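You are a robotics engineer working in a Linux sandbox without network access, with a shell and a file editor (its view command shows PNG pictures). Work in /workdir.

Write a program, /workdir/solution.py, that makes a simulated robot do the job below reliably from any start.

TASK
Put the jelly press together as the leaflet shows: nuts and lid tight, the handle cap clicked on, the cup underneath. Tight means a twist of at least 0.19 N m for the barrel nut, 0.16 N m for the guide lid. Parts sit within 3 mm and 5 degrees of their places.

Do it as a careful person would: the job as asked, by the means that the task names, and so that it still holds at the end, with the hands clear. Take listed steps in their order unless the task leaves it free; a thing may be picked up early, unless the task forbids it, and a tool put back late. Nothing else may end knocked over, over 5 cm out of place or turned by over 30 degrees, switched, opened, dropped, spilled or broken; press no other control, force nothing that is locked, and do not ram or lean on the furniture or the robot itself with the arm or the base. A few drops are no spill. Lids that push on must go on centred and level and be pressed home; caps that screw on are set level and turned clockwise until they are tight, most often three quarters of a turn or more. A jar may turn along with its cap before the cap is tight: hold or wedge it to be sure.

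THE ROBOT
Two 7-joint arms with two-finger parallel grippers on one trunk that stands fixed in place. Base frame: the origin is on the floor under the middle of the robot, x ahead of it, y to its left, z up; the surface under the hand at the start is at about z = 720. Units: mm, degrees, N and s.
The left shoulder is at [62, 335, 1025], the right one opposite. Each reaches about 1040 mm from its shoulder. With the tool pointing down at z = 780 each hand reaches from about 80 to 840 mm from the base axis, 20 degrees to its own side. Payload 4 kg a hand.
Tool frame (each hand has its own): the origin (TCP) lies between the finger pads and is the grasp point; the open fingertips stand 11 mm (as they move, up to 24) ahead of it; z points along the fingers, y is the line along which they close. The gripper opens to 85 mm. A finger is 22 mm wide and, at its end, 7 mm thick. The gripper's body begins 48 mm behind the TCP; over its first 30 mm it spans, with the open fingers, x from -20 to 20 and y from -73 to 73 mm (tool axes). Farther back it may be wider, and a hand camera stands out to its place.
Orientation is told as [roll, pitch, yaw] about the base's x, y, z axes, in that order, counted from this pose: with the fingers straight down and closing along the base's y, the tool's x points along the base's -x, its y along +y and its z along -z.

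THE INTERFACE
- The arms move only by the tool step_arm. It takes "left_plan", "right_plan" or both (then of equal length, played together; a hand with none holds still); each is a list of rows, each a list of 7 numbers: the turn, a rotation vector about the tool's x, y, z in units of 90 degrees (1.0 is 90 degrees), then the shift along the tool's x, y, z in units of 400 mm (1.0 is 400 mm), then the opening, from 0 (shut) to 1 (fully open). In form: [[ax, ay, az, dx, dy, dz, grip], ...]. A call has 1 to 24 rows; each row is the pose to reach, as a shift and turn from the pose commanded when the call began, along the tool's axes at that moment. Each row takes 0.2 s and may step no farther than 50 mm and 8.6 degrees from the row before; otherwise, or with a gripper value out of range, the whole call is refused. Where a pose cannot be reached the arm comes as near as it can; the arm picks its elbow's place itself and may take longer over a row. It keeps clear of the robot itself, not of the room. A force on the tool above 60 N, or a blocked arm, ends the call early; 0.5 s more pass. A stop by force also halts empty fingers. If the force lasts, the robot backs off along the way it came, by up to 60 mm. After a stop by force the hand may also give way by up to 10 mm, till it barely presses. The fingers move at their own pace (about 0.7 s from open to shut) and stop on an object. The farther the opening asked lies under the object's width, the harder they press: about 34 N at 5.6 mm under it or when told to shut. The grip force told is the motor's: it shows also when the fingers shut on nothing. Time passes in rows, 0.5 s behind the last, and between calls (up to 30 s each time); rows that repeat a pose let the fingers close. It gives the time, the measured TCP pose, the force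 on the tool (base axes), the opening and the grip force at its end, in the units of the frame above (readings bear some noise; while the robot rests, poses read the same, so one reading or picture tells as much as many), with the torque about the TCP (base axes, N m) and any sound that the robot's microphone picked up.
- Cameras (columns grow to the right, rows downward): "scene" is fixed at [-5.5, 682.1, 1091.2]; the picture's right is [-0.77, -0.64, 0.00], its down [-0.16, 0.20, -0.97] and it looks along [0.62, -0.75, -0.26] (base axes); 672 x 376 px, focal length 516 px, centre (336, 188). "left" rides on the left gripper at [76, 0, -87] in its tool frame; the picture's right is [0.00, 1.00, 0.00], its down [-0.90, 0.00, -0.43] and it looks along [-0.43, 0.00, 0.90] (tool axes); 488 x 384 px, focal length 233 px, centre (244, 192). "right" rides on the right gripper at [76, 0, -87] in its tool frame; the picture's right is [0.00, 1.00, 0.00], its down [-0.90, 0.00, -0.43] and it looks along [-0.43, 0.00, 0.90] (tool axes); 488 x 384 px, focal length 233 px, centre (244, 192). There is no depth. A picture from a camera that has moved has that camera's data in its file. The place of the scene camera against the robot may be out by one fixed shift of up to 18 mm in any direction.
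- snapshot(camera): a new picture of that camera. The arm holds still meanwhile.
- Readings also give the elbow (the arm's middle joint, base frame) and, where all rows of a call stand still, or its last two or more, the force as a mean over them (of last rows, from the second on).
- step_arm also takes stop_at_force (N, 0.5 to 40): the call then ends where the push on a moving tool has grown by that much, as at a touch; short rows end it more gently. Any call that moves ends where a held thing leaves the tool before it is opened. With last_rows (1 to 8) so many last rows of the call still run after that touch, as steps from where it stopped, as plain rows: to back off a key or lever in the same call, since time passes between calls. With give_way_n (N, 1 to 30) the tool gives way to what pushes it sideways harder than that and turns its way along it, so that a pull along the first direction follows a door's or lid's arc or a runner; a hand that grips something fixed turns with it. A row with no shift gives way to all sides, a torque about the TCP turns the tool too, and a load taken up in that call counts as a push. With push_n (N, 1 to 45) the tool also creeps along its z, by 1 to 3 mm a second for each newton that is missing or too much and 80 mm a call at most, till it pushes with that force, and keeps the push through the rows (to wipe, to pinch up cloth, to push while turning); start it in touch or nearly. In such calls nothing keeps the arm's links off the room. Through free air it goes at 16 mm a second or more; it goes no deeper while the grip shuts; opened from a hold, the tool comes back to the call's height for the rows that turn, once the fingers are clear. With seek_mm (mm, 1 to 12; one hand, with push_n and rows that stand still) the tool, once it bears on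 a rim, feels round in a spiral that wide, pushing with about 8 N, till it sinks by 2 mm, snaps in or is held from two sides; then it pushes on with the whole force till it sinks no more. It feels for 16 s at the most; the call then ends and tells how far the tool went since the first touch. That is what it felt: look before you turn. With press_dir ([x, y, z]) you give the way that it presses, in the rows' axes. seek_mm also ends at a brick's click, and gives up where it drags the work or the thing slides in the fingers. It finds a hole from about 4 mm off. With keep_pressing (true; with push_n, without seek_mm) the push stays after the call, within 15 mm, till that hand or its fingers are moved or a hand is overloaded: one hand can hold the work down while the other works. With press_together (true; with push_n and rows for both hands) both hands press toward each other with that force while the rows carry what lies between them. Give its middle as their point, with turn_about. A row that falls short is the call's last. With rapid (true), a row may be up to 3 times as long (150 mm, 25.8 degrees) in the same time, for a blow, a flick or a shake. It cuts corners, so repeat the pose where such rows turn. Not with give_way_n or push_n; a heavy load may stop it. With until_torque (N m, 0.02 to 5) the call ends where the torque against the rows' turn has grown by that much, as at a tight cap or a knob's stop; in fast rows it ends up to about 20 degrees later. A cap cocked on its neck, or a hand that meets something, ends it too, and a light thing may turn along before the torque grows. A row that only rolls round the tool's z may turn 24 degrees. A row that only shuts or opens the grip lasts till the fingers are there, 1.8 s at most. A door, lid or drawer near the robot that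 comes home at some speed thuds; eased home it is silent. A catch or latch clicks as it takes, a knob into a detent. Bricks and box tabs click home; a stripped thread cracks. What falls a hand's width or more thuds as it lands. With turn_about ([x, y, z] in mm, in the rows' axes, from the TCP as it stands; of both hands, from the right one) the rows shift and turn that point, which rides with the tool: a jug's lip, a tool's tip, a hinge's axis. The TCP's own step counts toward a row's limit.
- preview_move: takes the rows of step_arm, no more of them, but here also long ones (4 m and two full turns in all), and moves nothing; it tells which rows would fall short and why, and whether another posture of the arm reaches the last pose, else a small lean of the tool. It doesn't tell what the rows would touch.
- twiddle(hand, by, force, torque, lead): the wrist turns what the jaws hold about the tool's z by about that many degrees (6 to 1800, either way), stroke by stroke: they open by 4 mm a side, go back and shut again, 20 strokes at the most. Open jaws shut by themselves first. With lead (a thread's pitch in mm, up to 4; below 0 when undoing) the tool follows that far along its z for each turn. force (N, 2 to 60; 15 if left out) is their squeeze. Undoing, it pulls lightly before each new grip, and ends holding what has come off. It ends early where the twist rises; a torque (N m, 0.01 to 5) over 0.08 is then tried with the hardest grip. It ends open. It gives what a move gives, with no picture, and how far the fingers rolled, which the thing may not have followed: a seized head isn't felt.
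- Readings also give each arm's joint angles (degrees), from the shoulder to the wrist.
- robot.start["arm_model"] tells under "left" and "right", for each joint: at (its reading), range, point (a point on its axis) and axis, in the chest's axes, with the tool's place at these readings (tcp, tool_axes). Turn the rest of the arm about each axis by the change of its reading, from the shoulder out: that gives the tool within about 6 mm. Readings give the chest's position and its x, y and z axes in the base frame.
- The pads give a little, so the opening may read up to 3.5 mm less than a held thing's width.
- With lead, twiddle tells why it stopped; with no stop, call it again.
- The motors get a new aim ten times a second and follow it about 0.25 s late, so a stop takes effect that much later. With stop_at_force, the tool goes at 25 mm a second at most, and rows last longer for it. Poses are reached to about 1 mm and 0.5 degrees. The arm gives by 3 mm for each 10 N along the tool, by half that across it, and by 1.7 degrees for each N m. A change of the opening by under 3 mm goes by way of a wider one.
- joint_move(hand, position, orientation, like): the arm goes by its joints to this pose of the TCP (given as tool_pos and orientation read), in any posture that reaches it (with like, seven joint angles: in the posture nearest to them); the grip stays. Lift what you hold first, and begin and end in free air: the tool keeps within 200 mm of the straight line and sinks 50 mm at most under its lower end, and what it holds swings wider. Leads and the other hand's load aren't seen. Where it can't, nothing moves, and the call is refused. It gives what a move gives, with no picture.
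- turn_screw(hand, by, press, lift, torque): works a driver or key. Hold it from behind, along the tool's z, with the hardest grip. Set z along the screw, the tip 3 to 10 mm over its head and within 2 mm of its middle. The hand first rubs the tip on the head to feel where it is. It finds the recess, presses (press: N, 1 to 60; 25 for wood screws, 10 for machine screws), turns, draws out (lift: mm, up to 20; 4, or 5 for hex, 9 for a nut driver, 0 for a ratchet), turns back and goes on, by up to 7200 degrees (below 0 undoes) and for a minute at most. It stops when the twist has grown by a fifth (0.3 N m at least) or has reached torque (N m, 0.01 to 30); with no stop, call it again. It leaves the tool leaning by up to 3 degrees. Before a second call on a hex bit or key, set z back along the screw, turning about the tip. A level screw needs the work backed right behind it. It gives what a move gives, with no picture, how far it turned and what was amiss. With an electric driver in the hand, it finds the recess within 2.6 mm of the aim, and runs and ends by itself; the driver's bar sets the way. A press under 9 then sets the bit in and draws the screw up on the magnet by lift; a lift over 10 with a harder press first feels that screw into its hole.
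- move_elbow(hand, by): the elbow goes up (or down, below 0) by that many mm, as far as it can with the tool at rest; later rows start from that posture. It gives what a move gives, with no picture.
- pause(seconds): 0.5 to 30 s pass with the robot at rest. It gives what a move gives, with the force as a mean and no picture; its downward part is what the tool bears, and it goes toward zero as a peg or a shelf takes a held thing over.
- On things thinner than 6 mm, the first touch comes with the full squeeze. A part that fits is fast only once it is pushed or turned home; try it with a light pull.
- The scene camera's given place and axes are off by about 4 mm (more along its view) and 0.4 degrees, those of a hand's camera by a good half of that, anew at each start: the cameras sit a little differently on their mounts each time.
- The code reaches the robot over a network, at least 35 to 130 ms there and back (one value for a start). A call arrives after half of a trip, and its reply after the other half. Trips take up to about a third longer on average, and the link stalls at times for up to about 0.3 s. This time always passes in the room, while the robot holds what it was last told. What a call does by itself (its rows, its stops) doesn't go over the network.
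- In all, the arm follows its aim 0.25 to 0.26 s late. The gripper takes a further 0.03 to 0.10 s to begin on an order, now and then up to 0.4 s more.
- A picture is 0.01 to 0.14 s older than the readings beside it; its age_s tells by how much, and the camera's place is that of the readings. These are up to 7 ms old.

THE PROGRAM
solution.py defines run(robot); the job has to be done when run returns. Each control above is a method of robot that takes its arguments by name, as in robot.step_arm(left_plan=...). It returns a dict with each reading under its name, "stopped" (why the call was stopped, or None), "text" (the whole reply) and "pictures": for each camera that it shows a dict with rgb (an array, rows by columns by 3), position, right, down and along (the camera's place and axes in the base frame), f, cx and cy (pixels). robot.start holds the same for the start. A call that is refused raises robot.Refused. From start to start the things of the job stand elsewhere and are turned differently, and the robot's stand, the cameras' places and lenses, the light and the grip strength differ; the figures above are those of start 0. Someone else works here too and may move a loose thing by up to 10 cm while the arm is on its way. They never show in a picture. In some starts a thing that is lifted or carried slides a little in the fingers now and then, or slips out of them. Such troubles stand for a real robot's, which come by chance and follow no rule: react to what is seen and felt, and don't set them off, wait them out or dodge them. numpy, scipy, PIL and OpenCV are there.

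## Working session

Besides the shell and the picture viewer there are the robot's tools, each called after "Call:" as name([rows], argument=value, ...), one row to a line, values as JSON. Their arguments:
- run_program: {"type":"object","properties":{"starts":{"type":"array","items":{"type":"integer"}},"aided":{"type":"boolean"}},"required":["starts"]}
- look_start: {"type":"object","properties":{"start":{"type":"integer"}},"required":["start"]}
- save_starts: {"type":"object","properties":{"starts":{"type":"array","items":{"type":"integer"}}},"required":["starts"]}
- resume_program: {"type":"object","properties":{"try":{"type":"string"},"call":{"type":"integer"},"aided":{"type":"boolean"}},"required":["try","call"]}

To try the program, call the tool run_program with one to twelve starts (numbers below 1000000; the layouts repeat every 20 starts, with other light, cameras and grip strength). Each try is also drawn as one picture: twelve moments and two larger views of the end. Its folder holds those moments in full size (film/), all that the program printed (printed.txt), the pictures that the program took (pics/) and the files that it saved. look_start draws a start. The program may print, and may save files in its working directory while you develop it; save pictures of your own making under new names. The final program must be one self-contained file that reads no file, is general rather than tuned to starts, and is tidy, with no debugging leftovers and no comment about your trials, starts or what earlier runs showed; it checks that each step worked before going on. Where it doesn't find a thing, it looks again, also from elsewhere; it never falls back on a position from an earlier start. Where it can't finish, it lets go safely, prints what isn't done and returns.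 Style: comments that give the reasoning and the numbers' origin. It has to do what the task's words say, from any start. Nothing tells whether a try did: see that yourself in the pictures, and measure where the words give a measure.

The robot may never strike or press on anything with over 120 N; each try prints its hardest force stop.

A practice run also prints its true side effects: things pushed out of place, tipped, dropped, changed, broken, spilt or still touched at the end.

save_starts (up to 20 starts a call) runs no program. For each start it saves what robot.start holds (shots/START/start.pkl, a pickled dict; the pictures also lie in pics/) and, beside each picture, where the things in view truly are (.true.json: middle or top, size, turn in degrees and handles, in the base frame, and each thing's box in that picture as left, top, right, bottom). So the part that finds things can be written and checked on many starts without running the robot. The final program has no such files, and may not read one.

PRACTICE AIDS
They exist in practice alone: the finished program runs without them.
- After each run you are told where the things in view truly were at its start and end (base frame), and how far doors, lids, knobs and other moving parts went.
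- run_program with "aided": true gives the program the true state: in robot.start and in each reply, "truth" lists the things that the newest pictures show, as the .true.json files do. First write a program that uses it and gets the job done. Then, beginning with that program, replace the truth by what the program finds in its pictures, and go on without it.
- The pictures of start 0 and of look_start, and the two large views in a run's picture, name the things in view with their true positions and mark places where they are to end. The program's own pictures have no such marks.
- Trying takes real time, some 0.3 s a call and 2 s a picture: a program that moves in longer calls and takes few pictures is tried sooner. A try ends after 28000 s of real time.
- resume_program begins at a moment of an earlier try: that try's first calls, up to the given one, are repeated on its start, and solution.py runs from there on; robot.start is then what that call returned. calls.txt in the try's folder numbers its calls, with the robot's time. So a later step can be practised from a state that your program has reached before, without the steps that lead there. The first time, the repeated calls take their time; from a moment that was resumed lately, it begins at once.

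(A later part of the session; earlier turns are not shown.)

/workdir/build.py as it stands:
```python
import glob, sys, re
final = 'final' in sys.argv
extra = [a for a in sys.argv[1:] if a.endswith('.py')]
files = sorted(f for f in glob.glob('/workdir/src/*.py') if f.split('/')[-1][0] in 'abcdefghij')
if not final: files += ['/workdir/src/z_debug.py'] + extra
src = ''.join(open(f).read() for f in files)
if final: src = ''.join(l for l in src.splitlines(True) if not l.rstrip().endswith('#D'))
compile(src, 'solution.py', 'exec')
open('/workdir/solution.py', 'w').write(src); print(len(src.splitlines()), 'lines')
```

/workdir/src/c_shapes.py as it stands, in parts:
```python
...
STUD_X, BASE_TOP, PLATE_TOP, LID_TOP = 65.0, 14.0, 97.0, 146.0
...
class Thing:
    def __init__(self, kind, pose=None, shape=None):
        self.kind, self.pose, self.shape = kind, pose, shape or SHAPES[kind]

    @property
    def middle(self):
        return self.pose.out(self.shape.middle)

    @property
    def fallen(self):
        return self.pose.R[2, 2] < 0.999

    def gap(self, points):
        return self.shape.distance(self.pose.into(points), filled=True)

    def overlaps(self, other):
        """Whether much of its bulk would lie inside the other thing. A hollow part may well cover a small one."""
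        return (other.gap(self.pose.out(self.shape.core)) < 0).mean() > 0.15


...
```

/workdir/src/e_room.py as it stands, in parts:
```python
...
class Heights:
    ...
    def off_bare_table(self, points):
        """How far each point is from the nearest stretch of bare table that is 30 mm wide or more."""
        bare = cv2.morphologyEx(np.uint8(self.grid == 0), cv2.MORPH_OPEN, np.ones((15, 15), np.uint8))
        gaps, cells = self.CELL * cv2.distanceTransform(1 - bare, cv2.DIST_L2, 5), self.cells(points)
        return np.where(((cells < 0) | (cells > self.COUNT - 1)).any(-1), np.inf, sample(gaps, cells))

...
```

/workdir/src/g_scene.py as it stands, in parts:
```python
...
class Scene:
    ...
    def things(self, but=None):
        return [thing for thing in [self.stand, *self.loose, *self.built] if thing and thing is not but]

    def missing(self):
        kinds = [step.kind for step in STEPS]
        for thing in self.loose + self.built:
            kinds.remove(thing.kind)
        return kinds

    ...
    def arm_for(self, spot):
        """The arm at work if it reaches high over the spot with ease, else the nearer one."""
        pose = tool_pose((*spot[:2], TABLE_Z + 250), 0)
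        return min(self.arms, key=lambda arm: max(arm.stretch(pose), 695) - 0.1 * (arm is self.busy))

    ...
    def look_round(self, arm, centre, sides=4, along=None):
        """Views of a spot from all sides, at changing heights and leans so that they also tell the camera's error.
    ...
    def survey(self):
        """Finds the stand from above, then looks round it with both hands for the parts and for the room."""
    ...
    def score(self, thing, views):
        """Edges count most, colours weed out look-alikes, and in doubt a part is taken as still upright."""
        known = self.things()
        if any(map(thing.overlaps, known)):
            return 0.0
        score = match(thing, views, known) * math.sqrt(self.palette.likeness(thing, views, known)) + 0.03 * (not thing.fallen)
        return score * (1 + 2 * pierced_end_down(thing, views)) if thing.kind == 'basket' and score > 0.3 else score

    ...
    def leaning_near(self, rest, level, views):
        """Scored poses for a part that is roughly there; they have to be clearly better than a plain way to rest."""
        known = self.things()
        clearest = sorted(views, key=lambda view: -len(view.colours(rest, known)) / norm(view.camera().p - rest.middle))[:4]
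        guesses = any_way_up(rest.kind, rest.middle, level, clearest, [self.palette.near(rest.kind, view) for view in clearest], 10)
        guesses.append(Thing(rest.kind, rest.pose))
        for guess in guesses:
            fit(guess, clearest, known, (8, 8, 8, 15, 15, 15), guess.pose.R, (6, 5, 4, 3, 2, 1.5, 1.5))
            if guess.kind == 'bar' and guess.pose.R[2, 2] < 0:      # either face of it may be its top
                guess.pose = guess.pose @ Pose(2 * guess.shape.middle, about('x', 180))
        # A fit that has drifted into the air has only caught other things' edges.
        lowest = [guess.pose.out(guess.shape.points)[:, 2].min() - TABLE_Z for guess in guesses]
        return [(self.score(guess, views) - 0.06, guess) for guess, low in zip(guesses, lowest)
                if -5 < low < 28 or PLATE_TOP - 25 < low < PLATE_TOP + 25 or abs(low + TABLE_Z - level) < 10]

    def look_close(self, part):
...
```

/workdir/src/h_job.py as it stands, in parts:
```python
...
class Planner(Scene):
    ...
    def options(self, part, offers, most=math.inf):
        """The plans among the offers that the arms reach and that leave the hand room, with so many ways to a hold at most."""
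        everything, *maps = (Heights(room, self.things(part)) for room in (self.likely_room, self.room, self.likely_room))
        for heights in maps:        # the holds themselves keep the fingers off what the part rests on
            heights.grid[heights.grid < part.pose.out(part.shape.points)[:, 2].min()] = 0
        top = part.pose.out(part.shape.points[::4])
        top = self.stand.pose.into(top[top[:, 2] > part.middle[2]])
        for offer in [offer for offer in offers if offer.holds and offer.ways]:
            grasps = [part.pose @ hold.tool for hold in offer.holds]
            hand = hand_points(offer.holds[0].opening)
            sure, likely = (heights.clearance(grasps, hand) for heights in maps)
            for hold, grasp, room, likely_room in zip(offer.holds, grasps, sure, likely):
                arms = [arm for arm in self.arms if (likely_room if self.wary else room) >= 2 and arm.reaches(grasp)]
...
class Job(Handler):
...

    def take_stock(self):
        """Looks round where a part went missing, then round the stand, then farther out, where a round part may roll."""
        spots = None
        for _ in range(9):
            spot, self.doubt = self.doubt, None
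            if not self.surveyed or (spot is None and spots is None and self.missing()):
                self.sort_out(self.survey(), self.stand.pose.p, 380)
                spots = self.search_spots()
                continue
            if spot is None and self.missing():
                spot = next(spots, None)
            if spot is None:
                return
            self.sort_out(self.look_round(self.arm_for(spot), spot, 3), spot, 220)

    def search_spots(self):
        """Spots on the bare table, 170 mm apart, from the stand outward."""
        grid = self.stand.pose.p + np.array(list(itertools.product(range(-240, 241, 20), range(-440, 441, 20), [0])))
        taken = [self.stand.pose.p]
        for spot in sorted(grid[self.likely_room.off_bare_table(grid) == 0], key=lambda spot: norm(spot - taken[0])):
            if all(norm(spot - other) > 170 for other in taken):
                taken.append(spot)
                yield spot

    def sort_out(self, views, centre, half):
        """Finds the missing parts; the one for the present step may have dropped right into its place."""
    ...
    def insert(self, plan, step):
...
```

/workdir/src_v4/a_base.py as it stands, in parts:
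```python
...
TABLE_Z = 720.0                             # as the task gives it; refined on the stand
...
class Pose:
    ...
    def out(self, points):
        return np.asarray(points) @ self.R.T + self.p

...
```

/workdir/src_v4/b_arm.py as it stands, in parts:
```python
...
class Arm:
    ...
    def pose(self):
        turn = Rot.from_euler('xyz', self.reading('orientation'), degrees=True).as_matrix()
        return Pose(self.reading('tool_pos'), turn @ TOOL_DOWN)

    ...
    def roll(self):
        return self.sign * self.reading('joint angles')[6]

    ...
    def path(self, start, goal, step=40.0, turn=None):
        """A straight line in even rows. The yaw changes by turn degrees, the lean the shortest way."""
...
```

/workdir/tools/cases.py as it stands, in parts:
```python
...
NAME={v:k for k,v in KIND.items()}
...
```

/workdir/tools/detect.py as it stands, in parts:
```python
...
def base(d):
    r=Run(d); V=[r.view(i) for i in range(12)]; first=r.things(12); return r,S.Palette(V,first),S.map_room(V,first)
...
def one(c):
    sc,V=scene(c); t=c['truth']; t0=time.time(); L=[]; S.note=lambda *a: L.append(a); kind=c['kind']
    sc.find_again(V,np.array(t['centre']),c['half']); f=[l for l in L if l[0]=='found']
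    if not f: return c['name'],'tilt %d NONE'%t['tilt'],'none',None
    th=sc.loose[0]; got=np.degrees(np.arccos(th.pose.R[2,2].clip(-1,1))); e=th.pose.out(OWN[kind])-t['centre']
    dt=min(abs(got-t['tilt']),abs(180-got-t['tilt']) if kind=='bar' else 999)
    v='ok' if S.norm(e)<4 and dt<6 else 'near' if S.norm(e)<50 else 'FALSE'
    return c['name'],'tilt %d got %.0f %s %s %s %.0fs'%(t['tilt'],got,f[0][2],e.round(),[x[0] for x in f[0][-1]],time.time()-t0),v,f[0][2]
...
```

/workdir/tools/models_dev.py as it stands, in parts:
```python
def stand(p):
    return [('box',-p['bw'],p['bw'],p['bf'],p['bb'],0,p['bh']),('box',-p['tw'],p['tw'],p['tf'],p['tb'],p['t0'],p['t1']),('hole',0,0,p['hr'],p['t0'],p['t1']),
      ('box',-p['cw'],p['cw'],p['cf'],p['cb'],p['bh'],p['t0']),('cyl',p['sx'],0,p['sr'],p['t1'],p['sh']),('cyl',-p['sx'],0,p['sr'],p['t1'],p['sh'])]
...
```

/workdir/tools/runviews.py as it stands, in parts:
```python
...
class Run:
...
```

```bash
cd /workdir && cat > /tmp/e.py <<'E'
import sys,re; sys.path.insert(0,'tools'); from sub import sub
s=open('src/h_job.py').read()
a=s.index('    def take_stock(self):'); b=s.index('    def search_spots(self):')
s=s[:a]+'''    def take_stock(self):
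        """Looks round where a part went missing, then round the stand, then farther out, where a round part may roll."""
        if self.surveyed:
            self.settle_doubt()
        if not self.surveyed or self.missing():
            self.doubt = None
            self.sort_out(self.survey(), self.stand.pose.p, 380)
        spots = self.search_spots()
        for _ in range(7):
            if self.missing():
                self.doubt = next(spots, None) if self.doubt is None else self.doubt
                self.settle_doubt()
        self.doubt = None

    def settle_doubt(self):
        spot, self.doubt = self.doubt, None
        if spot is not None:
            self.sort_out(self.look_round(self.arm_for(spot), spot, 3), spot, 200)

'''+s[b:]
open('src/h_job.py','w').write(s)
sub('g_scene.py',("""        lowest = [guess.pose.out(guess.shape.points)[:, 2].min() - TABLE_Z for guess in guesses]
        return [(self.score(guess, views) - 0.06, guess) for guess, low in zip(guesses, lowest)
                if -5 < low < 28 or PLATE_TOP - 25 < low < PLATE_TOP + 25 or abs(low + TABLE_Z - level) < 10]
""","""        return [(self.score(guess, views) - 0.06, guess) for guess in guesses if abs(guess.lowest - level) < 25]
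"""))
sub('c_shapes.py',("""    @property
    def fallen(self):
""","""    @property
    def lowest(self):
        return self.pose.out(self.shape.points)[:, 2].min()

    @property
    def fallen(self):
"""))
sub('h_job.py',("heights.grid[heights.grid < part.pose.out(part.shape.points)[:, 2].min()] = 0","heights.grid[heights.grid < part.lowest] = 0"))
E
python3 /tmp/e.py && python3 build.py; export OMP_NUM_THREADS=1 OPENBLAS_NUM_THREADS=1; cat > /tmp/v.py <<'E'
import sys; sys.path.insert(0,'/workdir/tools')
from cases import *
import detect
for n in ['025_start26','025_start35','025_start9']:
    r,pal,maps=detect.base('/workdir/runs/'+n); j=S.Job.__new__(S.Job); j.stand=r.things(12)[0]; j.room,j.likely_room=maps
    print(j.stand.pose.p.round(),[p[:2].round().tolist() for p in j.search_spots()], j.likely_room.off_bare_table(np.array([[138,-248,0],[610,222,0],[405,-529,0],[224,-102,0.]])))
E
timeout 500 python3 /tmp/v.py; python3 tools/lg.py 025_start9 0 2500 all | cut -c1-200 | grep -v " pic \|preview\|SHORT" | grep -A12 "DROP bar " | head -30
```

```text
1855 lines
[529.  12. 720.] [[369.0, -48.0], [469.0, 172.0], [589.0, -148.0], [649.0, 152.0], [309.0, 112.0], [429.0, -208.0], [689.0, -288.0], [569.0, 352.0], [329.0, 292.0], [529.0, -348.0], [769.0, 312.0]] [123.45117   0.        0.       24.     ]
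[444.   2. 720.] [[284.0, -58.0], [384.0, 162.0], [504.0, -158.0], [604.0, 62.0], [224.0, 102.0], [544.0, 222.0], [344.0, -238.0], [644.0, -258.0], [484.0, -338.0], [244.0, 282.0], [684.0, 322.0], [504.0, 402.0], [344.0, -438.0], [624.0, -438.0]] [73.96278  0.       0.       0.     ]
[494. 133. 720.] [[334.0, 73.0], [434.0, 293.0], [554.0, -27.0], [654.0, 193.0], [274.0, 233.0], [394.0, -87.0], [594.0, 353.0], [654.0, -167.0], [394.0, 473.0], [554.0, 533.0], [254.0, 573.0]] [177.90701  18.        0.       24.     ]
p87  1195 DROP bar 12 of 15 from [ 0. -10. 223.]
p87  1195 TROUBLE dropped
p90  1211 seated bar 0.09 like 0.04 [ 0.1 0.1 183. ] 17.2 err[25.7 5.5 37. ] yaw16.1
p94  1268 stand [0.6, 0.37, 0.28, 0.25] [493.16958871 132.59422405 720. ] -79.1437018499958
p102  1320 stand 0.64 err[-0.7 -0.4 0.5] yaw-0.1 [array([ 0.16, 0.72, 0.84, -0.25, 0.06, -0.06]), array([ 1.27, -0.83, 0.01, -0.11, -0.08, -0.21])]
p102  1320 seated bar 0.08 like 0.15 [ 0.2 0.1 183.1] 1.0 err[25.6 5.5 37.1] yaw-0.2
p105  1368 seated bar 0.0 like 0.0 [ 0. 0. 183.] 0.0 err[25.4 5.7 37. ] yaw-1.1
p105  1368 found bar 0.39 [331. 536. 720.] axis [0. 0. 1.] err[-136.6 409.1 -146. ] yaw75.4 next [(0.34, [0.9, -0.0, 0.5])]
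p112  1451 seated bar 0.0 like 0.0 [ 0. 0. 183.] 0.0 err[25.4 5.7 37. ] yaw-1.1
p115  1486 seated bar 0.0 like 0.0 [ 0. 0. 183.] 0.0 err[25.4 5.7 37. ] yaw-1.1
p115  1486 found bar 0.33 [330. 527. 731.] axis [0.06 0.93 0.37] err[-137.1 407. -139.8] yaw40.0 next [(0.32, [0.0, 0.0, 1.0])]
p115  1508 untwisted left [ 439.9 480.4 1080.1] [-20.9 13.3 1.3 84.9 -0.5 81.7 -67.9]
p122  1574 seated bar 0.0 like 0.0 [ 0. 0. 183.] 0.0 err[25.4 5.7 37. ] yaw-1.1
```

```bash
cd /workdir && export OMP_NUM_THREADS=1 OPENBLAS_NUM_THREADS=1; cat tools/replan.py; cat > /tmp/v.py <<'E'
import sys; sys.path.insert(0,'/workdir/tools')
from cases import *
import detect
for d,kind,views,known in [('025_start9','bar',range(88,91),88),('025_start26','barrel',range(14,17),14),('025_start35','barrel',range(32,35),32),('025_start35','barrel',range(32,44),32)]:
    r=Run(d); t=[t for j in views for t in r.V[j]['truth'] if t['name']==NAME[kind]][-1]
    print(detect.one(dict(name=d,d='/workdir/runs/'+d,kind=kind,truth=t,views=views,known=known,half=200)),flush=True)
E
timeout 550 python3 /tmp/v.py; cat /tmp/detect_barrel_old.txt
```

```text
"""offline planning at a picture of a run, with that run's real map: replan.py run:pic:kind ..."""
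import sys; sys.path.insert(0,'/workdir/tools')
from cases import *
import plan_all
from multiprocessing import Pool
cv2.setNumThreads(1)
def job_at(run,i):
    r=Run(run); job,_=plan_all.scene(int(run.split('start')[-1])%20); first=r.things(12)
    job.first_spots=np.array([t.middle for t in first]); job.room,job.likely_room=S.map_room([r.view(k) for k in range(12)],first)
    th=r.things(i); job.stand=th[0]; near=lambda t:any(S.norm(t.pose.p-s.place(job.stand.pose).p)<8 for s in S.STEPS if s.kind==t.kind)
    job.built=[t for t in th[1:] if near(t)]; job.loose=[t for t in th[1:] if not near(t)]
    return job,r
def one(a):
    run,i,kind=a.split(':'); job,r=job_at(run,int(i)); t0=time.time(); part=[p for p in job.loose if p.kind==kind][0]
    step=[s for s in S.STEPS if s.kind==kind][0]; out=[]; im=np.dstack([(job.likely_room.grid>0)*120,(job.room.grid>0)*120,(S.Heights(things=job.things()).grid>0)*255]).astype('u1')
    try:
        for _ in range(6):
            pl=next(filter(None,job.plans(part,step)),None)
            if not pl: out.append("NONE"); break
            g=pl.tool(pl.part.pose)
            for u,v in job.room.cells(g.out(S.hand_points(pl.hold.opening))[g.out(S.hand_points(pl.hold.opening))[:,2]<805]).astype(int): im[v,u]=255
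            if not pl.onto_table: out.append('PUT%s'%pl.arm.side[0]); break
            pl.part.pose=pl.way[0].raised(-10)
            out.append('%s%s %s lean%.0f at%s cost%.0f->%.0f;'%(pl.part.kind,'' if job.wary else '(bold)',pl.arm.side[0],np.degrees(np.arccos(-g.R[2,2])),pl.hold.tool.p.round(),pl.cost,np.degrees(np.arccos(pl.part.pose.R[2,2].clip(-1,1)))))
    except S.Trouble as e: out.append('NONE')
    print(a,*out,'%.0fs'%(time.time()-t0),flush=True)
    return np.ascontiguousarray(im[150:550,80:430].transpose(1,0,2)[::-1,::-1])
if __name__=='__main__':
    with Pool(2) as pool: sheet(pool.map(one,sys.argv[1:],1),3)
('025_start9', 'tilt 0 got 0 0.76 [-0. -0.  0.] [0.28] 13s', 'ok', 0.76)
('025_start26', 'tilt 90 NONE', 'none', None)
('025_start35', 'tilt 73 got 73 0.38 [-0.  0. -1.] [0.34] 190s', 'ok', 0.38)
```

```bash
cd /workdir && pkill -f detect.py; python3 build.py && cp -r src src_v5
```

```text
1855 lines
```

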